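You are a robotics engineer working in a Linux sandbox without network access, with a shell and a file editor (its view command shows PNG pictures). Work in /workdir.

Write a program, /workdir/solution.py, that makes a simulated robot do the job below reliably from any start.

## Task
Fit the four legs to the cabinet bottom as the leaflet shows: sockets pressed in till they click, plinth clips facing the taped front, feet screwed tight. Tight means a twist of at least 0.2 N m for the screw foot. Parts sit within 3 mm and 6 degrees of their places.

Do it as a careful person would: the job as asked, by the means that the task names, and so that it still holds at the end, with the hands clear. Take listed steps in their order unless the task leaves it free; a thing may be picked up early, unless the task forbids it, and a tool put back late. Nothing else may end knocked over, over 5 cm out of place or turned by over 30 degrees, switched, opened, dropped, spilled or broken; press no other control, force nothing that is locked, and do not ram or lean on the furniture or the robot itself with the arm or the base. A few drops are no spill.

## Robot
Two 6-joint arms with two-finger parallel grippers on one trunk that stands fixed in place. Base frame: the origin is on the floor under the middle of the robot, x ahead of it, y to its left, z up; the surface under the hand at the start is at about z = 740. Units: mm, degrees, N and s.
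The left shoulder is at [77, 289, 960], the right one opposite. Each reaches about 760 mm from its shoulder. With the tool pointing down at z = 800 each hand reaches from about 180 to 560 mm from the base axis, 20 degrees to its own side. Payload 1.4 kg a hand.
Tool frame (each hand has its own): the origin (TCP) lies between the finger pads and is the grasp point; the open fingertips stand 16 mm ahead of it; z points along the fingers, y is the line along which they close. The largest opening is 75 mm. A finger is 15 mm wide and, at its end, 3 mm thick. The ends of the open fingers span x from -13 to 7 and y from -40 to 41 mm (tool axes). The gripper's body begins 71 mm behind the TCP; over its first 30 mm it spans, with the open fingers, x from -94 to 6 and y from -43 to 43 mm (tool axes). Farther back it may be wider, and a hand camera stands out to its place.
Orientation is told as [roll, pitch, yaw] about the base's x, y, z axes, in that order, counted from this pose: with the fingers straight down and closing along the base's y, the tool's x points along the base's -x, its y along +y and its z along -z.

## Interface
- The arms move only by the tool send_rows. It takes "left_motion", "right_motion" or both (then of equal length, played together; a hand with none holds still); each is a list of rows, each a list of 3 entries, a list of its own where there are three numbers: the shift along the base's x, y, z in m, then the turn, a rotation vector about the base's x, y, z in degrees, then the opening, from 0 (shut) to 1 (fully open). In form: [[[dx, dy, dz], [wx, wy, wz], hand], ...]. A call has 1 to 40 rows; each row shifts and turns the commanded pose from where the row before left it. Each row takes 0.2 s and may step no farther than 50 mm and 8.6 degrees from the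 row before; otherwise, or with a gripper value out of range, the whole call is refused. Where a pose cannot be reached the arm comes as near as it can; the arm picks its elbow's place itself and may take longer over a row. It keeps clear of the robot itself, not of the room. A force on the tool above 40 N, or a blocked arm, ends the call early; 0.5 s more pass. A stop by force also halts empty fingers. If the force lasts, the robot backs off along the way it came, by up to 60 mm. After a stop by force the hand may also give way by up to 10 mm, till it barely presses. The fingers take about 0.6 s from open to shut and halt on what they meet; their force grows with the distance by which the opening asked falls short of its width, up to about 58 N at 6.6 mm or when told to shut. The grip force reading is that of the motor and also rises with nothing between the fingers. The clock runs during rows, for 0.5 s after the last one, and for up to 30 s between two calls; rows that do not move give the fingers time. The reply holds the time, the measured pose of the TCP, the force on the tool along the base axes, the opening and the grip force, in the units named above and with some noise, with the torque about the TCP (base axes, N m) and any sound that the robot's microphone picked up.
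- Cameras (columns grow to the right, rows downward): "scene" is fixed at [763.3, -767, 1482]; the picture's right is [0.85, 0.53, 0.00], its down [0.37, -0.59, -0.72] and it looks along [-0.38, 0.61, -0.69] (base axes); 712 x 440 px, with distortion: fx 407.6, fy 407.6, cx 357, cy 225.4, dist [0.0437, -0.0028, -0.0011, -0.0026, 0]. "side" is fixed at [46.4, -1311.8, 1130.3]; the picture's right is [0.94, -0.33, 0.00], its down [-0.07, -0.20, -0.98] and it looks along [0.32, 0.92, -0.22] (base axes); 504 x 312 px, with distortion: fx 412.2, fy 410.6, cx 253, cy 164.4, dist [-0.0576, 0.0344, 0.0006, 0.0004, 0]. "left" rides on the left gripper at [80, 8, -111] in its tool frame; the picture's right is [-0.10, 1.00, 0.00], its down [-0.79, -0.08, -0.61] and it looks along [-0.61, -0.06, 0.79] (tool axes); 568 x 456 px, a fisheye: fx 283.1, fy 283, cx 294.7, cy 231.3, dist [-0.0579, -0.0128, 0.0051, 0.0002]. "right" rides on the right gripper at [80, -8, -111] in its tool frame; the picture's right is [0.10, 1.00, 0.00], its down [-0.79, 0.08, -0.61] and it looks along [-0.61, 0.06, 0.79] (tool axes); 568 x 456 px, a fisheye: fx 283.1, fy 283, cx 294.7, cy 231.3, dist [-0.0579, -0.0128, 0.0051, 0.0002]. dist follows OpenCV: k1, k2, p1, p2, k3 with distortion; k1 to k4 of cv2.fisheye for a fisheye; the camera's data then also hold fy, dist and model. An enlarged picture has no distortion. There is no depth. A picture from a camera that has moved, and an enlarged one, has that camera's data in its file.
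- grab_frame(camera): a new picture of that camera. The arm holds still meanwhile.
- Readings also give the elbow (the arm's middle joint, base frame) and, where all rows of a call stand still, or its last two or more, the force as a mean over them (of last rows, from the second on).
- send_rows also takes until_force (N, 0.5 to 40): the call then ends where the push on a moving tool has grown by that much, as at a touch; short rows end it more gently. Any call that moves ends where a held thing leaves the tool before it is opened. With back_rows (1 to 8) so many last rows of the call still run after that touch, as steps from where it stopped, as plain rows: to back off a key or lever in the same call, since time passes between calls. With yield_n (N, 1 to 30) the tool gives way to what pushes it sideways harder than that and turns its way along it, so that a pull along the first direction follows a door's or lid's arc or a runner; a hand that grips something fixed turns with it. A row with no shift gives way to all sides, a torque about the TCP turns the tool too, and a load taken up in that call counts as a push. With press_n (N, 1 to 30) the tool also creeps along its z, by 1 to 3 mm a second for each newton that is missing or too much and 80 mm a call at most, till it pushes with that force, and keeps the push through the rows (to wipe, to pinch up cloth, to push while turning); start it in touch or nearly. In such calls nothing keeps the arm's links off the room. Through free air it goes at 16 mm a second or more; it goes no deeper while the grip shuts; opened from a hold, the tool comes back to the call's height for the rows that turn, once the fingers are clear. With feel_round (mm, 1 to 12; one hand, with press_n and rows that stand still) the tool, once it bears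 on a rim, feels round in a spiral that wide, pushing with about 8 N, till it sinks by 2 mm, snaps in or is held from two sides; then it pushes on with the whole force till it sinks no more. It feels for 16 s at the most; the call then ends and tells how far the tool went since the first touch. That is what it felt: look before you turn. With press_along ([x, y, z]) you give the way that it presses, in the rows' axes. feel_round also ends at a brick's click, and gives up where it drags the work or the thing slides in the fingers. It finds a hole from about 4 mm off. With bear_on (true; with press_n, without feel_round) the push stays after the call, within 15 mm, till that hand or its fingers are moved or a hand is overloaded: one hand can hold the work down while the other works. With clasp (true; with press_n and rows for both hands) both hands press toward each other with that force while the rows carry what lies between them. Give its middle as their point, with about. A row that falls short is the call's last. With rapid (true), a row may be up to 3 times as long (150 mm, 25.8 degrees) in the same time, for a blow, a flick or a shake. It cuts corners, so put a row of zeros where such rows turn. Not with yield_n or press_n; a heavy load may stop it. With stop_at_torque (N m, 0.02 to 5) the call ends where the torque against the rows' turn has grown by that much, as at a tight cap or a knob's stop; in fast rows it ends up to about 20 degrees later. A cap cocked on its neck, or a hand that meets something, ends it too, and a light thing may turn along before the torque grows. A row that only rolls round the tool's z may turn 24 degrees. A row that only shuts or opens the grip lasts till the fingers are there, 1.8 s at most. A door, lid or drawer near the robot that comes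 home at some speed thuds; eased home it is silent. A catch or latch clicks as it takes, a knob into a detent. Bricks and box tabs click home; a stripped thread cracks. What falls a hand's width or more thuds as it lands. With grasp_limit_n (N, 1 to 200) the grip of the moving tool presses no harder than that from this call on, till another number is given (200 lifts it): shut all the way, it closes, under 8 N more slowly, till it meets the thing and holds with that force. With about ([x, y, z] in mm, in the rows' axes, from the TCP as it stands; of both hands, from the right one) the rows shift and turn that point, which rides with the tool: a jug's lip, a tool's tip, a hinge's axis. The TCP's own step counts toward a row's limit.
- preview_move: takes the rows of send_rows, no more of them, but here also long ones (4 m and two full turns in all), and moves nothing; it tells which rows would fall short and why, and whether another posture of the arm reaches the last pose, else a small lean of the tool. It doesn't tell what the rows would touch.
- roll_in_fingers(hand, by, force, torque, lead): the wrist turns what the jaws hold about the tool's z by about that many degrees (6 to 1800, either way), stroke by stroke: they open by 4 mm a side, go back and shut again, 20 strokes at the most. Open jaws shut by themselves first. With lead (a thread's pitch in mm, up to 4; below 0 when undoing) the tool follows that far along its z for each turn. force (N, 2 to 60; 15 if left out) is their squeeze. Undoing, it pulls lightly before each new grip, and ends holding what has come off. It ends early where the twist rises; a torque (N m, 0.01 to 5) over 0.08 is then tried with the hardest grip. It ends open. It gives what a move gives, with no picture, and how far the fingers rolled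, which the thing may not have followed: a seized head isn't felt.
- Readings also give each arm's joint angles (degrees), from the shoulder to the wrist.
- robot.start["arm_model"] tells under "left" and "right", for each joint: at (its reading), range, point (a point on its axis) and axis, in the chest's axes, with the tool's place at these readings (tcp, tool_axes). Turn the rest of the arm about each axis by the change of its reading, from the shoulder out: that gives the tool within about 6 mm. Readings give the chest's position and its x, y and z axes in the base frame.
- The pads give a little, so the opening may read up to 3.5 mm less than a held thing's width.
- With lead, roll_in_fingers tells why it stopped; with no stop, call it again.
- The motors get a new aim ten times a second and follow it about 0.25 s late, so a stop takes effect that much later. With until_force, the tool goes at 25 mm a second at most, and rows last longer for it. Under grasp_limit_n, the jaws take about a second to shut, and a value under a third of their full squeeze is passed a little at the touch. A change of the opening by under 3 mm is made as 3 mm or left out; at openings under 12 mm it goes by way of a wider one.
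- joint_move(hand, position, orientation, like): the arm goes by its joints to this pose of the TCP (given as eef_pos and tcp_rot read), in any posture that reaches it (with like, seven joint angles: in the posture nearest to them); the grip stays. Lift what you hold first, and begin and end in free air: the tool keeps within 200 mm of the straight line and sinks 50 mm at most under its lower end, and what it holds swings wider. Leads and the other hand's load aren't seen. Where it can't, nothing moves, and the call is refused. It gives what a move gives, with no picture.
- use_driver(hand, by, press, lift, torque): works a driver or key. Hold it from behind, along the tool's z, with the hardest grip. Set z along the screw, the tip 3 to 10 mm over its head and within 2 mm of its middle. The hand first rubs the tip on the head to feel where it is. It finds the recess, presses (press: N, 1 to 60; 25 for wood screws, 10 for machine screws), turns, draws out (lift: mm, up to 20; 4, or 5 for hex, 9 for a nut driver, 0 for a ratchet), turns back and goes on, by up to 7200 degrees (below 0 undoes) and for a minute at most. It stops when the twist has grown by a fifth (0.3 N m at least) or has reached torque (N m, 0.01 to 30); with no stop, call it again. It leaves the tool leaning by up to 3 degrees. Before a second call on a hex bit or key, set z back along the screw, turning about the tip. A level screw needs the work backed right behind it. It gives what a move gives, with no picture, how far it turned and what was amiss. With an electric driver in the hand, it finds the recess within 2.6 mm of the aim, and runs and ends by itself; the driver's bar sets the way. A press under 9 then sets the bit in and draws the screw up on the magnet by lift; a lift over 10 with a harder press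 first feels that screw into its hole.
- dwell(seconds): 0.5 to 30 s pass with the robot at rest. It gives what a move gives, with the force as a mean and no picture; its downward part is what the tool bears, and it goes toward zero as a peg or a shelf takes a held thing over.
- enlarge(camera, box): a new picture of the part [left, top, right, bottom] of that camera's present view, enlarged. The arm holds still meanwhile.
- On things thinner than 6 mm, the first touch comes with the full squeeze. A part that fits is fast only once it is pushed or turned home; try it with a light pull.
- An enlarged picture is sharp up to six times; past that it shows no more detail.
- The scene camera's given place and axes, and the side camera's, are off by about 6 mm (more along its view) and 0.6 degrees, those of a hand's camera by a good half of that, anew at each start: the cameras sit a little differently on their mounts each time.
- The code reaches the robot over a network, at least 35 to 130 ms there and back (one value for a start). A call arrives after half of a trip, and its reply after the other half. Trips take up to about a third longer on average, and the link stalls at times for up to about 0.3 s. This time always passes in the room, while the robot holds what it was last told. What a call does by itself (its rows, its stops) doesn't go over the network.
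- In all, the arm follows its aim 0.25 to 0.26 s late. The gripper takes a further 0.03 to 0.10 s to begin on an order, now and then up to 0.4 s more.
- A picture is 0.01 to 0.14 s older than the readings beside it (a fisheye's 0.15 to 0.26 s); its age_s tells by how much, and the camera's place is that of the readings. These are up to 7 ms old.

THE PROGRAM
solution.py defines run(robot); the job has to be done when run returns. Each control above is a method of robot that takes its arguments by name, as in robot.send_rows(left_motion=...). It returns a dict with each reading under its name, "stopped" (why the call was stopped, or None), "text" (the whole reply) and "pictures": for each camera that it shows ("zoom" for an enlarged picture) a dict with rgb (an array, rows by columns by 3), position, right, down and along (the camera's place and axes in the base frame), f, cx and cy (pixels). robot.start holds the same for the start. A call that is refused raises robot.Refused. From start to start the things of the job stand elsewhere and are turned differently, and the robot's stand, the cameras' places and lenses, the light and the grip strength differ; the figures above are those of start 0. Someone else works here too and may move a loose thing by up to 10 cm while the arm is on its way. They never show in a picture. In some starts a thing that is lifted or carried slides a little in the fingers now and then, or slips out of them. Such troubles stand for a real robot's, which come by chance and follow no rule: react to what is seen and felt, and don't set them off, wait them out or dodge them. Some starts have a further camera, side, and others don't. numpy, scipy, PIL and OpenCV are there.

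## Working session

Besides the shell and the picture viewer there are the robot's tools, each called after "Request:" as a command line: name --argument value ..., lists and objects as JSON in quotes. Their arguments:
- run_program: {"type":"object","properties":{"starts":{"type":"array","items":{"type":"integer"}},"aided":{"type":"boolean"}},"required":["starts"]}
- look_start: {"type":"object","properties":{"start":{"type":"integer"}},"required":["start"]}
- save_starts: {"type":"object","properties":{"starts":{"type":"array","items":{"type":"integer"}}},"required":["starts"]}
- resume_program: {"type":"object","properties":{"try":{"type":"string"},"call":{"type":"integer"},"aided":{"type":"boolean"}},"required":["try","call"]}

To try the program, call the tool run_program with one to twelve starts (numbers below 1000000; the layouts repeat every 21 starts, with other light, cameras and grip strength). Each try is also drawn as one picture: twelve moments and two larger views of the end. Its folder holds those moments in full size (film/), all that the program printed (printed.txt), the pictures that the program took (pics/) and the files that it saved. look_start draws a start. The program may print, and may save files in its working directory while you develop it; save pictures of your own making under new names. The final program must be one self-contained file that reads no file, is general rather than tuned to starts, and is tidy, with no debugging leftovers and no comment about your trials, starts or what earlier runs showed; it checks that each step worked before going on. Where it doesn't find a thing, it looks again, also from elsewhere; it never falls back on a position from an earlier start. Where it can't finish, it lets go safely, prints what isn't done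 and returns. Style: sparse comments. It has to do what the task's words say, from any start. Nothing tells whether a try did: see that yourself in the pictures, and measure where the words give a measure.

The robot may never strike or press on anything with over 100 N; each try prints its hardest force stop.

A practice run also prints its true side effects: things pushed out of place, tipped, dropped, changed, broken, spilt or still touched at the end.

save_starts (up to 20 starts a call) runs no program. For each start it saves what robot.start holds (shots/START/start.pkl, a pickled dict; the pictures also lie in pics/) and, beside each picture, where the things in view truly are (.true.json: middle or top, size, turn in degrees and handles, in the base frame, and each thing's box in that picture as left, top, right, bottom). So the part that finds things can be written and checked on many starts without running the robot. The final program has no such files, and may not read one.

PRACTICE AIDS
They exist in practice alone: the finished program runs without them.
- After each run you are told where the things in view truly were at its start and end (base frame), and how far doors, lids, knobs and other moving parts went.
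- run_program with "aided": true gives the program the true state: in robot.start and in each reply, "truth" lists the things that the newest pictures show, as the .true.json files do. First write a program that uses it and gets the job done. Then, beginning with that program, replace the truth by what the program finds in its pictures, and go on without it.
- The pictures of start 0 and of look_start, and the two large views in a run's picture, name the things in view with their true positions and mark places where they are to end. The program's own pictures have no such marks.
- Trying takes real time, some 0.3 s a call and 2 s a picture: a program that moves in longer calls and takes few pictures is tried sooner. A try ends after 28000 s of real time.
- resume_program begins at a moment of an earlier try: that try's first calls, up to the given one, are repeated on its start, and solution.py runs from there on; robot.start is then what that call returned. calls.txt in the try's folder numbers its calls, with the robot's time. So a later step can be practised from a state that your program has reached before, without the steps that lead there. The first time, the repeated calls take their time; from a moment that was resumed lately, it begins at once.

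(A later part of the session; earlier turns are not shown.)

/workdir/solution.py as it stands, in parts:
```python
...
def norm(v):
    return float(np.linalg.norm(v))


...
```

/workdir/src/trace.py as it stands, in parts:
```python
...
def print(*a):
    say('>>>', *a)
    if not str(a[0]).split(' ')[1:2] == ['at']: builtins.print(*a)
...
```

Request:
run_program --starts '[90,93,95,100,102,104,109,112,119,143]' --aided false

```text
start 90: the program ran to its end; ended at 1380 s after 575 calls; force stops 0; side effects: none; picture: runs/036_start90/film.png
truly, at the start (base frame, mm): bottom panel middle [472.0, 24.0, 749.0], turned -85.0 degrees; leg tube middle [389.0, -195.0, 797.0], turned -90.0 degrees; leg tube middle [453.0, -195.0, 797.0], turned -90.0 degrees; leg tube middle [517.0, -195.0, 797.0], turned -90.0 degrees; leg tube middle [696.0, -208.0, 756.0], turned -98.0 degrees; plinth clip middle [380.0, 377.0, 759.0], turned -85.0 degrees; plinth clip middle [389.0, 283.0, 759.0], turned -85.0 degrees; leg socket middle [572.0, 395.0, 770.0], turned -85.0 degrees; leg socket middle [581.0, 301.0, 770.0], turned -85.0 degrees; leg socket middle [475.0, 386.0, 770.0], turned -85.0 degrees; leg socket middle [484.0, 292.0, 770.0], turned -85.0 degrees; screw foot middle [362.0, -265.0, 771.0], turned -30.0 degrees; screw foot middle [584.0, -443.0, 762.0], turned -1.0 degrees; screw foot middle [518.0, -275.0, 771.0], turned -90.0 degrees; screw foot middle [584.0, -341.0, 771.0], turned -90.0 degrees; socket board middle [488.0, 327.0, 750.0], turned -85.0 degrees
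truly, at the end (base frame, mm): bottom panel middle [472.0, 25.0, 749.0], turned -85.0 degrees; leg tube middle [582.0, -59.0, 810.0], turned -145.0 degrees; leg tube middle [567.0, 125.0, 810.0], turned -87.0 degrees; leg tube middle [375.0, -75.0, 810.0], turned -82.0 degrees; leg tube middle [361.0, 108.0, 810.0], turned 155.0 degrees; plinth clip middle [369.0, -76.0, 795.0], turned -85.0 degrees; plinth clip middle [355.0, 107.0, 796.0], turned -84.0 degrees; leg socket middle [375.0, -75.0, 767.0], turned -85.0 degrees; leg socket middle [360.0, 108.0, 767.0], turned -85.0 degrees; leg socket middle [568.0, 125.0, 767.0], turned -85.0 degrees; leg socket middle [582.0, -59.0, 767.0], turned -85.0 degrees; screw foot middle [567.0, 125.0, 862.0], turned 31.0 degrees; screw foot middle [361.0, 109.0, 862.0], turned 76.0 degrees; screw foot middle [582.0, -59.0, 862.0], turned -38.0 degrees; screw foot middle [375.0, -75.0, 862.0], turned -42.0 degrees; socket board middle [488.0, 327.0, 750.0], turned -85.0 degrees
foot at (92, 104): it is not where it was.
All four legs are fitted.

start 93: the program ran to its end; ended at 1437 s after 607 calls; force stops 0; side effects: none; picture: runs/036_start93/film.png
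truly, at the start (base frame, mm): bottom panel middle [517.0, 52.0, 749.0], turned 78.0 degrees; leg tube middle [389.0, -195.0, 797.0], turned -90.0 degrees; leg tube middle [435.0, -271.0, 797.0], turned 132.0 degrees; leg tube middle [603.0, -278.0, 797.0], turned -96.0 degrees; leg tube middle [684.0, -211.0, 788.0], turned -16.0 degrees; plinth clip middle [371.0, 408.0, 759.0], turned -104.0 degrees; plinth clip middle [370.0, 322.0, 759.0], turned -95.0 degrees; leg socket middle [569.0, 401.0, 770.0], turned -95.0 degrees; leg socket middle [562.0, 307.0, 770.0], turned -95.0 degrees; leg socket middle [472.0, 409.0, 770.0], turned -95.0 degrees; leg socket middle [464.0, 314.0, 770.0], turned -95.0 degrees; screw foot middle [352.0, -304.0, 771.0], turned 44.0 degrees; screw foot middle [452.0, -341.0, 771.0], turned -90.0 degrees; screw foot middle [518.0, -275.0, 771.0], turned -90.0 degrees; screw foot middle [542.0, -360.0, 771.0], turned -125.0 degrees; leg board middle [485.0, -260.0, 749.0], turned -90.0 degrees
truly, at the end (base frame, mm): bottom panel middle [517.0, 52.0, 749.0], turned 78.0 degrees; leg tube middle [638.0, 120.0, 810.0], turned -43.0 degrees; leg tube middle [435.0, 165.0, 810.0], turned 136.0 degrees; leg tube middle [598.0, -59.0, 810.0], turned -102.0 degrees; leg tube middle [395.0, -15.0, 810.0], turned 20.0 degrees; plinth clip middle [644.0, 119.0, 795.0], turned 77.0 degrees; plinth clip middle [603.0, -60.0, 796.0], turned 78.0 degrees; leg socket middle [599.0, -60.0, 767.0], turned -102.0 degrees; leg socket middle [638.0, 120.0, 767.0], turned -102.0 degrees; leg socket middle [395.0, -15.0, 767.0], turned -102.0 degrees; leg socket middle [435.0, 164.0, 767.0], turned -102.0 degrees; screw foot middle [638.0, 120.0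, 862.0], turned 105.0 degrees; screw foot middle [395.0, -15.0, 862.0], turned -51.0 degrees; screw foot middle [435.0, 165.0, 862.0], turned -31.0 degrees; screw foot middle [598.0, -59.0, 862.0], turned -82.0 degrees; socket board middle [475.0, 349.0, 750.0], turned -95.0 degrees
All four legs are fitted.

start 95: the program ran to its end; ended at 1343 s after 571 calls; force stops 0; side effects: none; picture: runs/036_start95/film.png
truly, at the start (base frame, mm): bottom panel middle [502.0, 75.0, 749.0], turned -93.0 degrees; leg tube middle [389.0, -195.0, 797.0], turned -90.0 degrees; leg tube middle [459.0, -236.0, 797.0], turned 93.0 degrees; leg tube middle [548.0, -252.0, 797.0], turned 76.0 degrees; leg tube middle [665.0, -139.0, 788.0], turned -31.0 degrees; plinth clip middle [375.0, 410.0, 759.0], turned -89.0 degrees; plinth clip middle [360.0, 311.0, 759.0], turned 64.0 degrees; leg socket middle [568.0, 414.0, 770.0], turned -89.0 degrees; leg socket middle [570.0, 319.0, 770.0], turned -89.0 degrees; leg socket middle [470.0, 412.0, 770.0], turned -89.0 degrees; leg socket middle [454.0, 306.0, 770.0], turned 25.0 degrees; screw foot middle [394.0, -320.0, 771.0], turned -24.0 degrees; screw foot middle [488.0, -470.0, 762.0], turned -96.0 degrees; screw foot middle [479.0, -313.0, 771.0], turned 95.0 degrees; screw foot middle [588.0, -410.0, 764.0], turned -24.0 degrees; leg board middle [485.0, -260.0, 749.0], turned -90.0 degrees
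truly, at the end (base frame, mm): bottom panel middle [502.0, 75.0, 749.0], turned -93.0 degrees; leg tube middle [610.0, 161.0, 810.0], turned -34.0 degrees; leg tube middle [402.0, 172.0, 810.0], turned 149.0 degrees; leg tube middle [600.0, -22.0, 810.0], turned 90.0 degrees; leg tube middle [393.0, -12.0, 810.0], turned 27.0 degrees; plinth clip middle [396.0, 172.0, 796.0], turned -93.0 degrees; plinth clip middle [387.0, -12.0, 796.0], turned -94.0 degrees; leg socket middle [600.0, -22.0, 767.0], turned -93.0 degrees; leg socket middle [393.0, -12.0, 767.0], turned -93.0 degrees; leg socket middle [610.0, 161.0, 767.0], turned -93.0 degrees; leg socket middle [402.0, 172.0, 767.0], turned -93.0 degrees; screw foot middle [402.0, 172.0, 862.0], turned -10.0 degrees; screw foot middle [610.0, 161.0, 862.0], turned -50.0 degrees; screw foot middle [600.0, -22.0, 862.0], turned 103.0 degrees; screw foot middle [393.0, -12.0, 862.0], turned 73.0 degrees; socket board middle [479.0, 352.0, 750.0], turned -89.0 degrees
All four legs are fitted.

start 100: the program ran to its end; ended at 1331 s after 573 calls; force stops 0; side effects: none; picture: runs/036_start100/film.png
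truly, at the start (base frame, mm): bottom panel middle [485.0, -3.0, 749.0], turned -82.0 degrees; leg tube middle [389.0, -245.0, 797.0], turned -90.0 degrees; leg tube middle [453.0, -245.0, 797.0], turned -90.0 degrees; leg tube middle [386.0, -307.0, 797.0], turned -166.0 degrees; leg tube middle [652.0, -194.0, 788.0], turned 154.0 degrees; plinth clip middle [378.0, 338.0, 759.0], turned -89.0 degrees; plinth clip middle [380.0, 243.0, 759.0], turned -89.0 degrees; leg socket middle [586.0, 355.0, 770.0], turned 23.0 degrees; leg socket middle [572.0, 245.0, 770.0], turned -89.0 degrees; leg socket middle [473.0, 339.0, 770.0], turned -89.0 degrees; leg socket middle [474.0, 244.0, 770.0], turned -89.0 degrees; screw foot middle [460.0, -353.0, 771.0], turned 177.0 degrees; screw foot middle [450.0, -448.0, 764.0], turned -180.0 degrees; screw foot middle [601.0, -389.0, 771.0], turned 73.0 degrees; screw foot middle [513.0, -515.0, 762.0], turned -87.0 degrees; socket board middle [482.0, 279.0, 750.0], turned -89.0 degrees
truly, at the end (base frame, mm): bottom panel middle [481.0, 1.0, 749.0], turned -83.0 degrees; leg tube middle [573.0, 105.0, 810.0], turned -84.0 degrees; leg tube middle [388.0, -103.0, 810.0], turned -81.0 degrees; leg tube middle [595.0, -78.0, 810.0], turned 157.0 degrees; leg tube middle [367.0, 80.0, 810.0], turned -142.0 degrees; plinth clip middle [382.0, -103.0, 795.0], turned -82.0 degrees; plinth clip middle [360.0, 79.0, 796.0], turned -83.0 degrees; leg socket middle [367.0, 80.0, 767.0], turned -83.0 degrees; leg socket middle [388.0, -103.0, 767.0], turned -83.0 degrees; leg socket middle [573.0, 105.0, 767.0], turned -83.0 degrees; leg socket middle [595.0, -78.0, 767.0], turned -83.0 degrees; screw foot middle [388.0, -103.0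, 862.0], turned -138.0 degrees; screw foot middle [573.0, 105.0, 862.0], turned -32.0 degrees; screw foot middle [367.0, 80.0, 862.0], turned 151.0 degrees; screw foot middle [595.0, -78.0, 862.0], turned -35.0 degrees; leg board middle [485.0, -310.0, 749.0], turned -90.0 degrees
socket at (-92, 104): it is not where it was.
All four legs are fitted.

start 102: the program ran to its end; ended at 1650 s after 708 calls; force stops 0; side effects: none; picture: runs/036_start102/film.png
truly, at the start (base frame, mm): bottom panel middle [530.0, -61.0, 749.0], turned -92.0 degrees; leg tube middle [389.0, -295.0, 797.0], turned -90.0 degrees; leg tube middle [453.0, -295.0, 797.0], turned -90.0 degrees; leg tube middle [397.0, -436.0, 797.0], turned 76.0 degrees; leg tube middle [642.0, -356.0, 788.0], turned -93.0 degrees; plinth clip middle [393.0, 323.0, 759.0], turned -90.0 degrees; plinth clip middle [394.0, 228.0, 759.0], turned -90.0 degrees; leg socket middle [602.0, 335.0, 770.0], turned -76.0 degrees; leg socket middle [595.0, 211.0, 770.0], turned -48.0 degrees; leg socket middle [488.0, 324.0, 770.0], turned -90.0 degrees; leg socket middle [489.0, 229.0, 770.0], turned -90.0 degrees; screw foot middle [386.0, -375.0, 771.0], turned -90.0 degrees; screw foot middle [489.0, -555.0, 762.0], turned 103.0 degrees; screw foot middle [474.0, -401.0, 771.0], turned 162.0 degrees; screw foot middle [584.0, -441.0, 771.0], turned -90.0 degrees; socket board middle [496.0, 264.0, 750.0], turned -90.0 degrees
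truly, at the end (base frame, mm): bottom panel middle [528.0, -62.0, 749.0], turned -92.0 degrees; leg tube middle [420.0, -149.0, 810.0], turned -95.0 degrees; leg tube middle [428.0, 35.0, 810.0], turned -90.0 degrees; leg tube middle [628.0, -158.0, 810.0], turned 150.0 degrees; leg tube middle [636.0, 26.0, 811.0], turned -30.0 degrees; plinth clip middle [422.0, 36.0, 796.0], turned -94.0 degrees; plinth clip middle [414.0, -148.0, 796.0], turned -93.0 degrees; leg socket middle [420.0, -149.0, 767.0], turned -92.0 degrees; leg socket middle [428.0, 35.0, 767.0], turned -92.0 degrees; leg socket middle [628.0, -158.0, 767.0], turned -92.0 degrees; leg socket middle [636.0, 26.0, 767.0], turned -92.0 degrees; screw foot middle [420.0, -149.0, 862.0], turned 7.0 degrees; screw foot middle [628.0, -157.0, 863.0], turned 144.0 degrees; screw foot middle [428.0, 35.0, 862.0], turned -154.0 degrees; screw foot middle [636.0, 26.0, 863.0], turned -61.0 degrees; leg board middle [485.0, -360.0, 749.0], turned -90.0 degrees
socket at (92, -104): it does not go in.
socket at (92, -104): it does not go in.
clip at (92, -104): none is in sight.
All four legs are fitted.

start 104: the program ran to its end; ended at 1396 s after 587 calls; force stops 0; side effects: none; picture: runs/036_start104/film.png
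truly, at the start (base frame, mm): bottom panel middle [468.0, -2.0, 749.0], turned 4.0 degrees; leg tube middle [315.0, -294.0, 797.0], turned 52.0 degrees; leg tube middle [277.0, -214.0, 788.0], turned 164.0 degrees; leg tube middle [622.0, -343.0, 788.0], turned 26.0 degrees; leg tube middle [634.0, -280.0, 788.0], turned 37.0 degrees; plinth clip middle [335.0, 367.0, 759.0], turned 128.0 degrees; plinth clip middle [345.0, 285.0, 759.0], turned -94.0 degrees; leg socket middle [580.0, 383.0, 767.0], turned 42.0 degrees; leg socket middle [529.0, 286.0, 770.0], turned -42.0 degrees; leg socket middle [446.0, 373.0, 770.0], turned -94.0 degrees; leg socket middle [439.0, 278.0, 770.0], turned -94.0 degrees; screw foot middle [341.0, -360.0, 771.0], turned 0.0 degrees; screw foot middle [436.0, -464.0, 764.0], turned -177.0 degrees; screw foot middle [433.0, -354.0, 771.0], turned 23.0 degrees; screw foot middle [534.0, -391.0, 771.0], turned -90.0 degrees; socket board middle [450.0, 313.0, 750.0], turned -94.0 degrees
truly, at the end (base frame, mm): bottom panel middle [463.0, 0.0, 749.0], turned 3.0 degrees; leg tube middle [560.0, -99.0, 810.0], turned 5.0 degrees; leg tube middle [549.0, 109.0, 810.0], turned -115.0 degrees; leg tube middle [376.0, -109.0, 810.0], turned 1.0 degrees; leg tube middle [366.0, 98.0, 810.0], turned 124.0 degrees; plinth clip middle [561.0, -104.0, 795.0], turned 6.0 degrees; plinth clip middle [377.0, -114.0, 795.0], turned 3.0 degrees; leg socket middle [560.0, -99.0, 767.0], turned 3.0 degrees; leg socket middle [366.0, 99.0, 767.0], turned 3.0 degrees; leg socket middle [549.0, 109.0, 767.0], turned -177.0 degrees; leg socket middle [376.0, -109.0, 767.0], turned -177.0 degrees; screw foot middle [366.0, 98.0, 862.0], turned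 147.0 degrees; screw foot middle [549.0, 109.0, 862.0], turned -19.0 degrees; screw foot middle [376.0, -109.0, 862.0], turned 61.0 degrees; screw foot middle [560.0, -99.0, 862.0], turned -55.0 degrees; leg board middle [435.0, -310.0, 749.0], turned -90.0 degrees
socket at (92, -104): it does not go in.
clip at (-92, -104): the seat does not show where it was.
All four legs are fitted.

start 109: the program ran to its end; ended at 1329 s after 573 calls; force stops 0; side effects: none; picture: runs/036_start109/film.png
truly, at the start (base frame, mm): bottom panel middle [455.0, -19.0, 749.0], turned -81.0 degrees; leg tube middle [340.0, -254.0, 797.0], turned -90.0 degrees; leg tube middle [404.0, -254.0, 797.0], turned -90.0 degrees; leg tube middle [468.0, -255.0, 797.0], turned -90.0 degrees; leg tube middle [554.0, -305.0, 797.0], turned -134.0 degrees; plinth clip middle [362.0, 332.0, 759.0], turned -76.0 degrees; plinth clip middle [385.0, 240.0, 759.0], turned -76.0 degrees; leg socket middle [586.0, 377.0, 767.0], turned 10.0 degrees; leg socket middle [572.0, 286.0, 770.0], turned -76.0 degrees; leg socket middle [481.0, 354.0, 770.0], turned 82.0 degrees; leg socket middle [477.0, 263.0, 770.0], turned -76.0 degrees; screw foot middle [313.0, -358.0, 771.0], turned 81.0 degrees; screw foot middle [402.0, -400.0, 771.0], turned -90.0 degrees; screw foot middle [468.0, -335.0, 771.0], turned -90.0 degrees; screw foot middle [476.0, -469.0, 764.0], turned 165.0 degrees; leg board middle [435.0, -319.0, 749.0], turned -90.0 degrees
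truly, at the end (base frame, mm): bottom panel middle [454.0, -18.0, 749.0], turned -82.0 degrees; leg tube middle [543.0, 89.0, 810.0], turned -80.0 degrees; leg tube middle [365.0, -124.0, 810.0], turned -82.0 degrees; leg tube middle [338.0, 58.0, 810.0], turned -80.0 degrees; leg tube middle [571.0, -93.0, 810.0], turned -139.0 degrees; plinth clip middle [332.0, 57.0, 796.0], turned -82.0 degrees; plinth clip middle [359.0, -124.0, 796.0], turned -81.0 degrees; leg socket middle [338.0, 58.0, 767.0], turned -82.0 degrees; leg socket middle [365.0, -124.0, 767.0], turned -82.0 degrees; leg socket middle [543.0, 89.0, 767.0], turned 98.0 degrees; leg socket middle [570.0, -93.0, 767.0], turned -82.0 degrees; screw foot middle [338.0, 58.0, 862.0], turned 106.0 degrees; screw foot middle [365.0, -124.0, 862.0], turned -66.0 degrees; screw foot middle [571.0, -93.0, 863.0], turned -18.0 degrees; screw foot middle [543.0, 89.0, 862.0], turned -43.0 degrees; leg board middle [435.0, -319.0, 749.0], turned -90.0 degrees
tube at (92, -104): it lies differently in the fingers.
All four legs are fitted.

start 112: the program ran to its end; ended at 1515 s after 646 calls; force stops 0; side effects: none; picture: runs/036_start112/film.png
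truly, at the start (base frame, mm): bottom panel middle [539.0, 3.0, 749.0], turned -87.0 degrees; leg tube middle [389.0, -245.0, 797.0], turned -90.0 degrees; leg tube middle [453.0, -321.0, 797.0], turned -165.0 degrees; leg tube middle [327.0, -241.0, 788.0], turned -107.0 degrees; leg tube middle [701.0, -247.0, 756.0], turned 89.0 degrees; plinth clip middle [426.0, 360.0, 759.0], turned -85.0 degrees; plinth clip middle [434.0, 266.0, 759.0], turned -85.0 degrees; leg socket middle [617.0, 378.0, 770.0], turned -85.0 degrees; leg socket middle [626.0, 284.0, 770.0], turned -85.0 degrees; leg socket middle [505.0, 382.0, 770.0], turned 136.0 degrees; leg socket middle [529.0, 275.0, 770.0], turned -85.0 degrees; screw foot middle [351.0, -389.0, 771.0], turned -49.0 degrees; screw foot middle [489.0, -405.0, 771.0], turned -179.0 degrees; screw foot middle [518.0, -325.0, 771.0], turned -90.0 degrees; screw foot middle [519.0, -518.0, 762.0], turned -169.0 degrees; leg board middle [485.0, -310.0, 749.0], turned -90.0 degrees
truly, at the end (base frame, mm): bottom panel middle [537.0, 4.0, 749.0], turned -88.0 degrees; leg tube middle [435.0, -91.0, 810.0], turned -90.0 degrees; leg tube middle [643.0, -85.0, 810.0], turned 153.0 degrees; leg tube middle [638.0, 99.0, 810.0], turned -87.0 degrees; leg tube middle [430.0, 93.0, 810.0], turned 34.0 degrees; plinth clip middle [429.0, -91.0, 796.0], turned -86.0 degrees; plinth clip middle [424.0, 93.0, 796.0], turned -88.0 degrees; leg socket middle [435.0, -91.0, 767.0], turned -88.0 degrees; leg socket middle [430.0, 93.0, 767.0], turned -88.0 degrees; leg socket middle [643.0, -85.0, 767.0], turned -88.0 degrees; leg socket middle [637.0, 99.0, 767.0], turned -88.0 degrees; screw foot middle [430.0, 93.0, 862.0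], turned 100.0 degrees; screw foot middle [638.0, 99.0, 862.0], turned -127.0 degrees; screw foot middle [434.0, -91.0, 862.0], turned -54.0 degrees; screw foot middle [643.0, -85.0, 862.0], turned -116.0 degrees; leg board middle [485.0, -310.0, 749.0], turned -90.0 degrees
socket at (-92, -104): the grasp missed.
tube at (92, -104): it lies differently in the fingers.
All four legs are fitted.

start 119: the program ran to its end; ended at 1298 s after 532 calls; force stops 0; side effects: none; picture: runs/036_start119/film.png
truly, at the start (base frame, mm): bottom panel middle [385.0, 47.0, 749.0], turned 92.0 degrees; leg tube middle [289.0, -195.0, 797.0], turned -90.0 degrees; leg tube middle [343.0, -254.0, 797.0], turned 173.0 degrees; leg tube middle [542.0, -321.0, 788.0], turned 55.0 degrees; leg tube middle [498.0, -152.0, 797.0], turned 128.0 degrees; plinth clip middle [287.0, 437.0, 759.0], turned 111.0 degrees; plinth clip middle [290.0, 327.0, 759.0], turned -88.0 degrees; leg socket middle [480.0, 428.0, 770.0], turned -88.0 degrees; leg socket middle [483.0, 333.0, 770.0], turned -88.0 degrees; leg socket middle [393.0, 416.0, 770.0], turned 5.0 degrees; leg socket middle [385.0, 330.0, 770.0], turned -88.0 degrees; screw foot middle [248.0, -261.0, 771.0], turned -107.0 degrees; screw foot middle [382.0, -376.0, 771.0], turned 164.0 degrees; screw foot middle [418.0, -275.0, 771.0], turned -90.0 degrees; screw foot middle [464.0, -374.0, 771.0], turned -79.0 degrees; leg board middle [385.0, -260.0, 749.0], turned -90.0 degrees
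truly, at the end (base frame, mm): bottom panel middle [385.0, 47.0, 749.0], turned 91.0 degrees; leg tube middle [487.0, 141.0, 810.0], turned -30.0 degrees; leg tube middle [283.0, -48.0, 810.0], turned 152.0 degrees; leg tube middle [279.0, 137.0, 810.0], turned 91.0 degrees; leg tube middle [491.0, -43.0, 810.0], turned 152.0 degrees; plinth clip middle [493.0, 141.0, 795.0], turned 92.0 degrees; plinth clip middle [497.0, -44.0, 796.0], turned 89.0 degrees; leg socket middle [283.0, -47.0, 767.0], turned -89.0 degrees; leg socket middle [491.0, -43.0, 767.0], turned -89.0 degrees; leg socket middle [487.0, 141.0, 767.0], turned 91.0 degrees; leg socket middle [279.0, 137.0, 767.0], turned -89.0 degrees; screw foot middle [487.0, 141.0, 862.0], turned 0.0 degrees; screw foot middle [283.0, -48.0, 862.0], turned -92.0 degrees; screw foot middle [279.0, 137.0, 862.0], turned -9.0 degrees; screw foot middle [491.0, -43.0, 862.0], turned -54.0 degrees; socket board middle [392.0, 366.0, 750.0], turned -88.0 degrees
All four legs are fitted.

start 143: the program ran to its end; ended at 1443 s after 591 calls; force stops 0; side effects: none; picture: runs/036_start143/film.png
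truly, at the start (base frame, mm): bottom panel middle [535.0, 11.0, 749.0], turned -93.0 degrees; leg tube middle [396.0, -249.0, 797.0], turned -6.0 degrees; leg tube middle [503.0, -245.0, 797.0], turned -90.0 degrees; leg tube middle [439.0, -379.0, 797.0], turned 179.0 degrees; leg tube middle [714.0, -170.0, 788.0], turned 52.0 degrees; plinth clip middle [460.0, 379.0, 759.0], turned -97.0 degrees; plinth clip middle [448.0, 285.0, 759.0], turned -97.0 degrees; leg socket middle [702.0, 363.0, 763.0], turned -106.0 degrees; leg socket middle [668.0, 232.0, 767.0], turned -59.0 degrees; leg socket middle [554.0, 367.0, 770.0], turned -97.0 degrees; leg socket middle [542.0, 272.0, 770.0], turned -97.0 degrees; screw foot middle [637.0, -341.0, 771.0], turned 5.0 degrees; screw foot middle [518.0, -451.0, 762.0], turned 130.0 degrees; screw foot middle [550.0, -330.0, 771.0], turned 26.0 degrees; screw foot middle [615.0, -519.0, 762.0], turned -72.0 degrees; socket board middle [554.0, 306.0, 750.0], turned -97.0 degrees
truly, at the end (base frame, mm): bottom panel middle [531.0, 2.0, 749.0], turned -92.0 degrees; leg tube middle [637.0, 91.0, 810.0], turned 27.0 degrees; leg tube middle [632.0, -93.0, 810.0], turned -93.0 degrees; leg tube middle [429.0, 97.0, 810.0], turned -151.0 degrees; leg tube middle [424.0, -87.0, 810.0], turned 27.0 degrees; plinth clip middle [423.0, 98.0, 796.0], turned -93.0 degrees; plinth clip middle [418.0, -86.0, 796.0], turned -93.0 degrees; leg socket middle [424.0, -87.0, 767.0], turned -92.0 degrees; leg socket middle [429.0, 97.0, 767.0], turned -92.0 degrees; leg socket middle [637.0, 91.0, 767.0], turned -92.0 degrees; leg socket middle [632.0, -93.0, 767.0], turned -92.0 degrees; screw foot middle [429.0, 98.0, 863.0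], turned 59.0 degrees; screw foot middle [637.0, 91.0, 862.0], turned -153.0 degrees; screw foot middle [632.0, -93.0, 862.0], turned 51.0 degrees; screw foot middle [424.0, -87.0, 862.0], turned -17.0 degrees; leg board middle [535.0, -310.0, 749.0], turned -90.0 degrees
socket at (-92, -104): it lies differently in the fingers.
All four legs are fitted.
```

```bash
cd /workdir; md5sum solution.py runs/036_start102/solution.py; for d in runs/036_*; do echo "== $d: $(tr '\n' '|' < $d/printed.txt)"; done; cat > /tmp/v.py <<'EOF'
import numpy as np
# start: panel start, panel end, sockets, tubes, clips, feet (x, y, z[, yaw]) as reported at the end
R={90:((472,24,-85),(472,25,-85),[(375,-75,767,-85),(360,108,767,-85),(568,125,767,-85),(582,-59,767,-85)],[(582,-59,810),(567,125,810),(375,-75,810),(361,108,810)],[(369,-76,795,-85),(355,107,796,-84)],[(567,125,862),(361,109,862),(582,-59,862),(375,-75,862)]),
93:((517,52,78),(517,52,78),[(599,-60,767,-102),(638,120,767,-102),(395,-15,767,-102),(435,164,767,-102)],[(638,120,810),(435,165,810),(598,-59,810),(395,-15,810)],[(644,119,795,77),(603,-60,796,78)],[(638,120,862),(395,-15,862),(435,165,862),(598,-59,862)]),
95:((502,75,-93),(502,75,-93),[(600,-22,767,-93),(393,-12,767,-93),(610,161,767,-93),(402,172,767,-93)],[(610,161,810),(402,172,810),(600,-22,810),(393,-12,810)],[(396,172,796,-93),(387,-12,796,-94)],[(402,172,862),(610,161,862),(600,-22,862),(393,-12,862)]),
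100:((485,-3,-82),(481,1,-83),[(367,80,767,-83),(388,-103,767,-83),(573,105,767,-83),(595,-78,767,-83)],[(573,105,810),(388,-103,810),(595,-78,810),(367,80,810)],[(382,-103,795,-82),(360,79,796,-83)],[(388,-103,862),(573,105,862),(367,80,862),(595,-78,862)]),
102:((530,-61,-92),(528,-62,-92),[(420,-149,767,-92),(428,35,767,-92),(628,-158,767,-92),(636,26,767,-92)],[(420,-149,810),(428,35,810),(628,-158,810),(636,26,811)],[(422,36,796,-94),(414,-148,796,-93)],[(420,-149,862),(628,-157,863),(428,35,862),(636,26,863)]),
104:((468,-2,4),(463,0,3),[(560,-99,767,3),(366,99,767,3),(549,109,767,-177),(376,-109,767,-177)],[(560,-99,810),(549,109,810),(376,-109,810),(366,98,810)],[(561,-104,795,6),(377,-114,795,3)],[(366,98,862),(549,109,862),(376,-109,862),(560,-99,862)]),
109:((455,-19,-81),(454,-18,-82),[(338,58,767,-82),(365,-124,767,-82),(543,89,767,98),(570,-93,767,-82)],[(543,89,810),(365,-124,810),(338,58,810),(571,-93,810)],[(332,57,796,-82),(359,-124,796,-81)],[(338,58,862),(365,-124,862),(571,-93,863),(543,89,862)]),
112:((539,3,-87),(537,4,-88),[(435,-91,767,-88),(430,93,767,-88),(643,-85,767,-88),(637,99,767,-88)],[(435,-91,810),(643,-85,810),(638,99,810),(430,93,810)],[(429,-91,796,-86),(424,93,796,-88)],[(430,93,862),(638,99,862),(434,-91,862),(643,-85,862)]),
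119:((385,47,92),(385,47,91),[(283,-47,767,-89),(491,-43,767,-89),(487,141,767,91),(279,137,767,-89)],[(487,141,810),(283,-48,810),(279,137,810),(491,-43,810)],[(493,141,795,92),(497,-44,796,89)],[(487,141,862),(283,-48,862),(279,137,862),(491,-43,862)]),
143:((535,11,-93),(531,2,-92),[(424,-87,767,-92),(429,97,767,-92),(637,91,767,-92),(632,-93,767,-92)],[(637,91,810),(632,-93,810),(429,97,810),(424,-87,810)],[(423,98,796,-93),(418,-86,796,-93)],[(429,98,863),(637,91,862),(632,-93,862),(424,-87,862)])}
L=np.array([(-92,-104),(92,-104),(-92,104),(92,104)])
for s,(p0,p,S,T,C,F) in R.items():
    a=np.radians(p[2]); M=np.array([[np.cos(a),-np.sin(a)],[np.sin(a),np.cos(a)]]); loc=lambda x:(np.array(x[:2])-p[:2])@M
    e=lambda xs,z,legs:max(min(np.hypot(np.linalg.norm(loc(x)-l),x[2]-z) for l in legs) for x in xs)
    print(s,'panel moved %.0f mm'%np.hypot(p[0]-p0[0],p[1]-p0[1]),'| worst mm: socket %.1f tube %.1f clip %.1f foot %.1f'%(e(S,767,L),e(T,810,L),e(C,795.5,L[:2]+(0,-5.6)),e(F,862,L)),'| clip deg',max(abs((c[3]-p[2]+180)%360-180) for c in C))
EOF
python3 /tmp/v.py
```

```text
06a2975e913c111eac302c7d80472a19  solution.py
06a2975e913c111eac302c7d80472a19  runs/036_start102/solution.py
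== runs/036_start100: socket at (-92, 104): it is not where it was.|All four legs are fitted.|
== runs/036_start102: socket at (92, -104): it does not go in.|socket at (92, -104): it does not go in.|clip at (92, -104): none is in sight.|All four legs are fitted.|
== runs/036_start104: socket at (92, -104): it does not go in.|clip at (-92, -104): the seat does not show where it was.|All four legs are fitted.|
== runs/036_start109: tube at (92, -104): it lies differently in the fingers.|All four legs are fitted.|
== runs/036_start112: socket at (-92, -104): the grasp missed.|tube at (92, -104): it lies differently in the fingers.|All four legs are fitted.|
== runs/036_start119: All four legs are fitted.|
== runs/036_start143: socket at (-92, -104): it lies differently in the fingers.|All four legs are fitted.|
== runs/036_start90: foot at (92, 104): it is not where it was.|All four legs are fitted.|
== runs/036_start93: All four legs are fitted.|
== runs/036_start95: All four legs are fitted.|
90 panel moved 1 mm | worst mm: socket 2.2 tube 2.2 clip 1.9 foot 2.2 | clip deg 1
93 panel moved 0 mm | worst mm: socket 1.8 tube 1.8 clip 2.3 foot 1.8 | clip deg 1
95 panel moved 0 mm | worst mm: socket 1.1 tube 1.1 clip 1.6 foot 1.1 | clip deg 1
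100 panel moved 6 mm | worst mm: socket 1.0 tube 1.0 clip 1.7 foot 1.0 | clip deg 1
102 panel moved 2 mm | worst mm: socket 1.6 tube 1.6 clip 2.5 foot 1.6 | clip deg 2
104 panel moved 5 mm | worst mm: socket 0.7 tube 1.1 clip 0.9 foot 1.1 | clip deg 3
109 panel moved 1 mm | worst mm: socket 1.8 tube 2.0 clip 1.2 foot 2.3 | clip deg 1
112 panel moved 2 mm | worst mm: socket 1.4 tube 1.4 clip 1.9 foot 2.3 | clip deg 2
119 panel moved 0 mm | worst mm: socket 0.4 tube 1.3 clip 1.3 foot 1.3 | clip deg 2
143 panel moved 10 mm | worst mm: socket 1.4 tube 1.4 clip 1.8 foot 1.7 | clip deg 1
```

View /workdir/runs/036_start102/film.png

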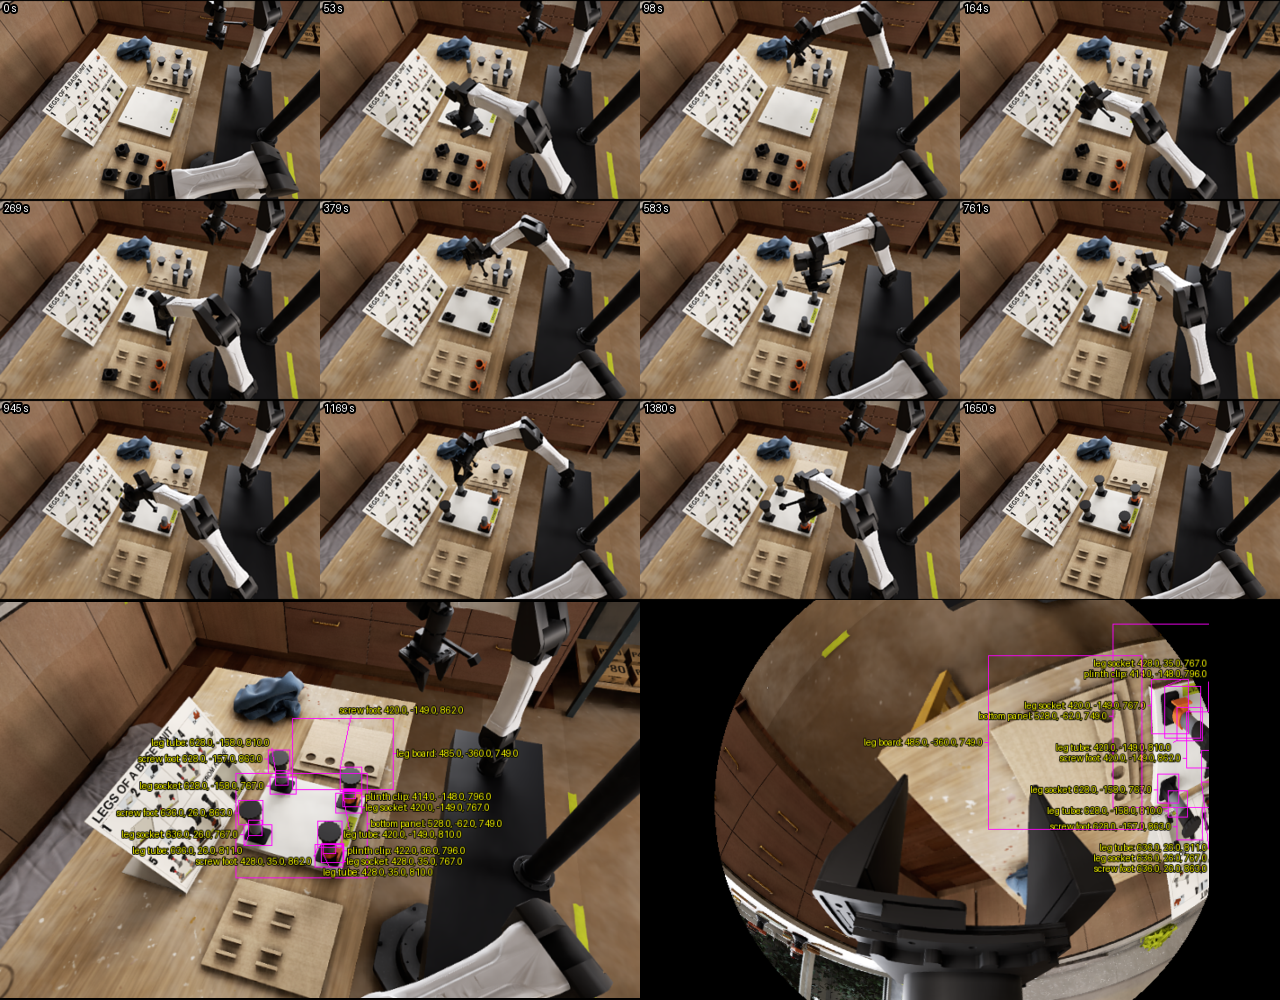

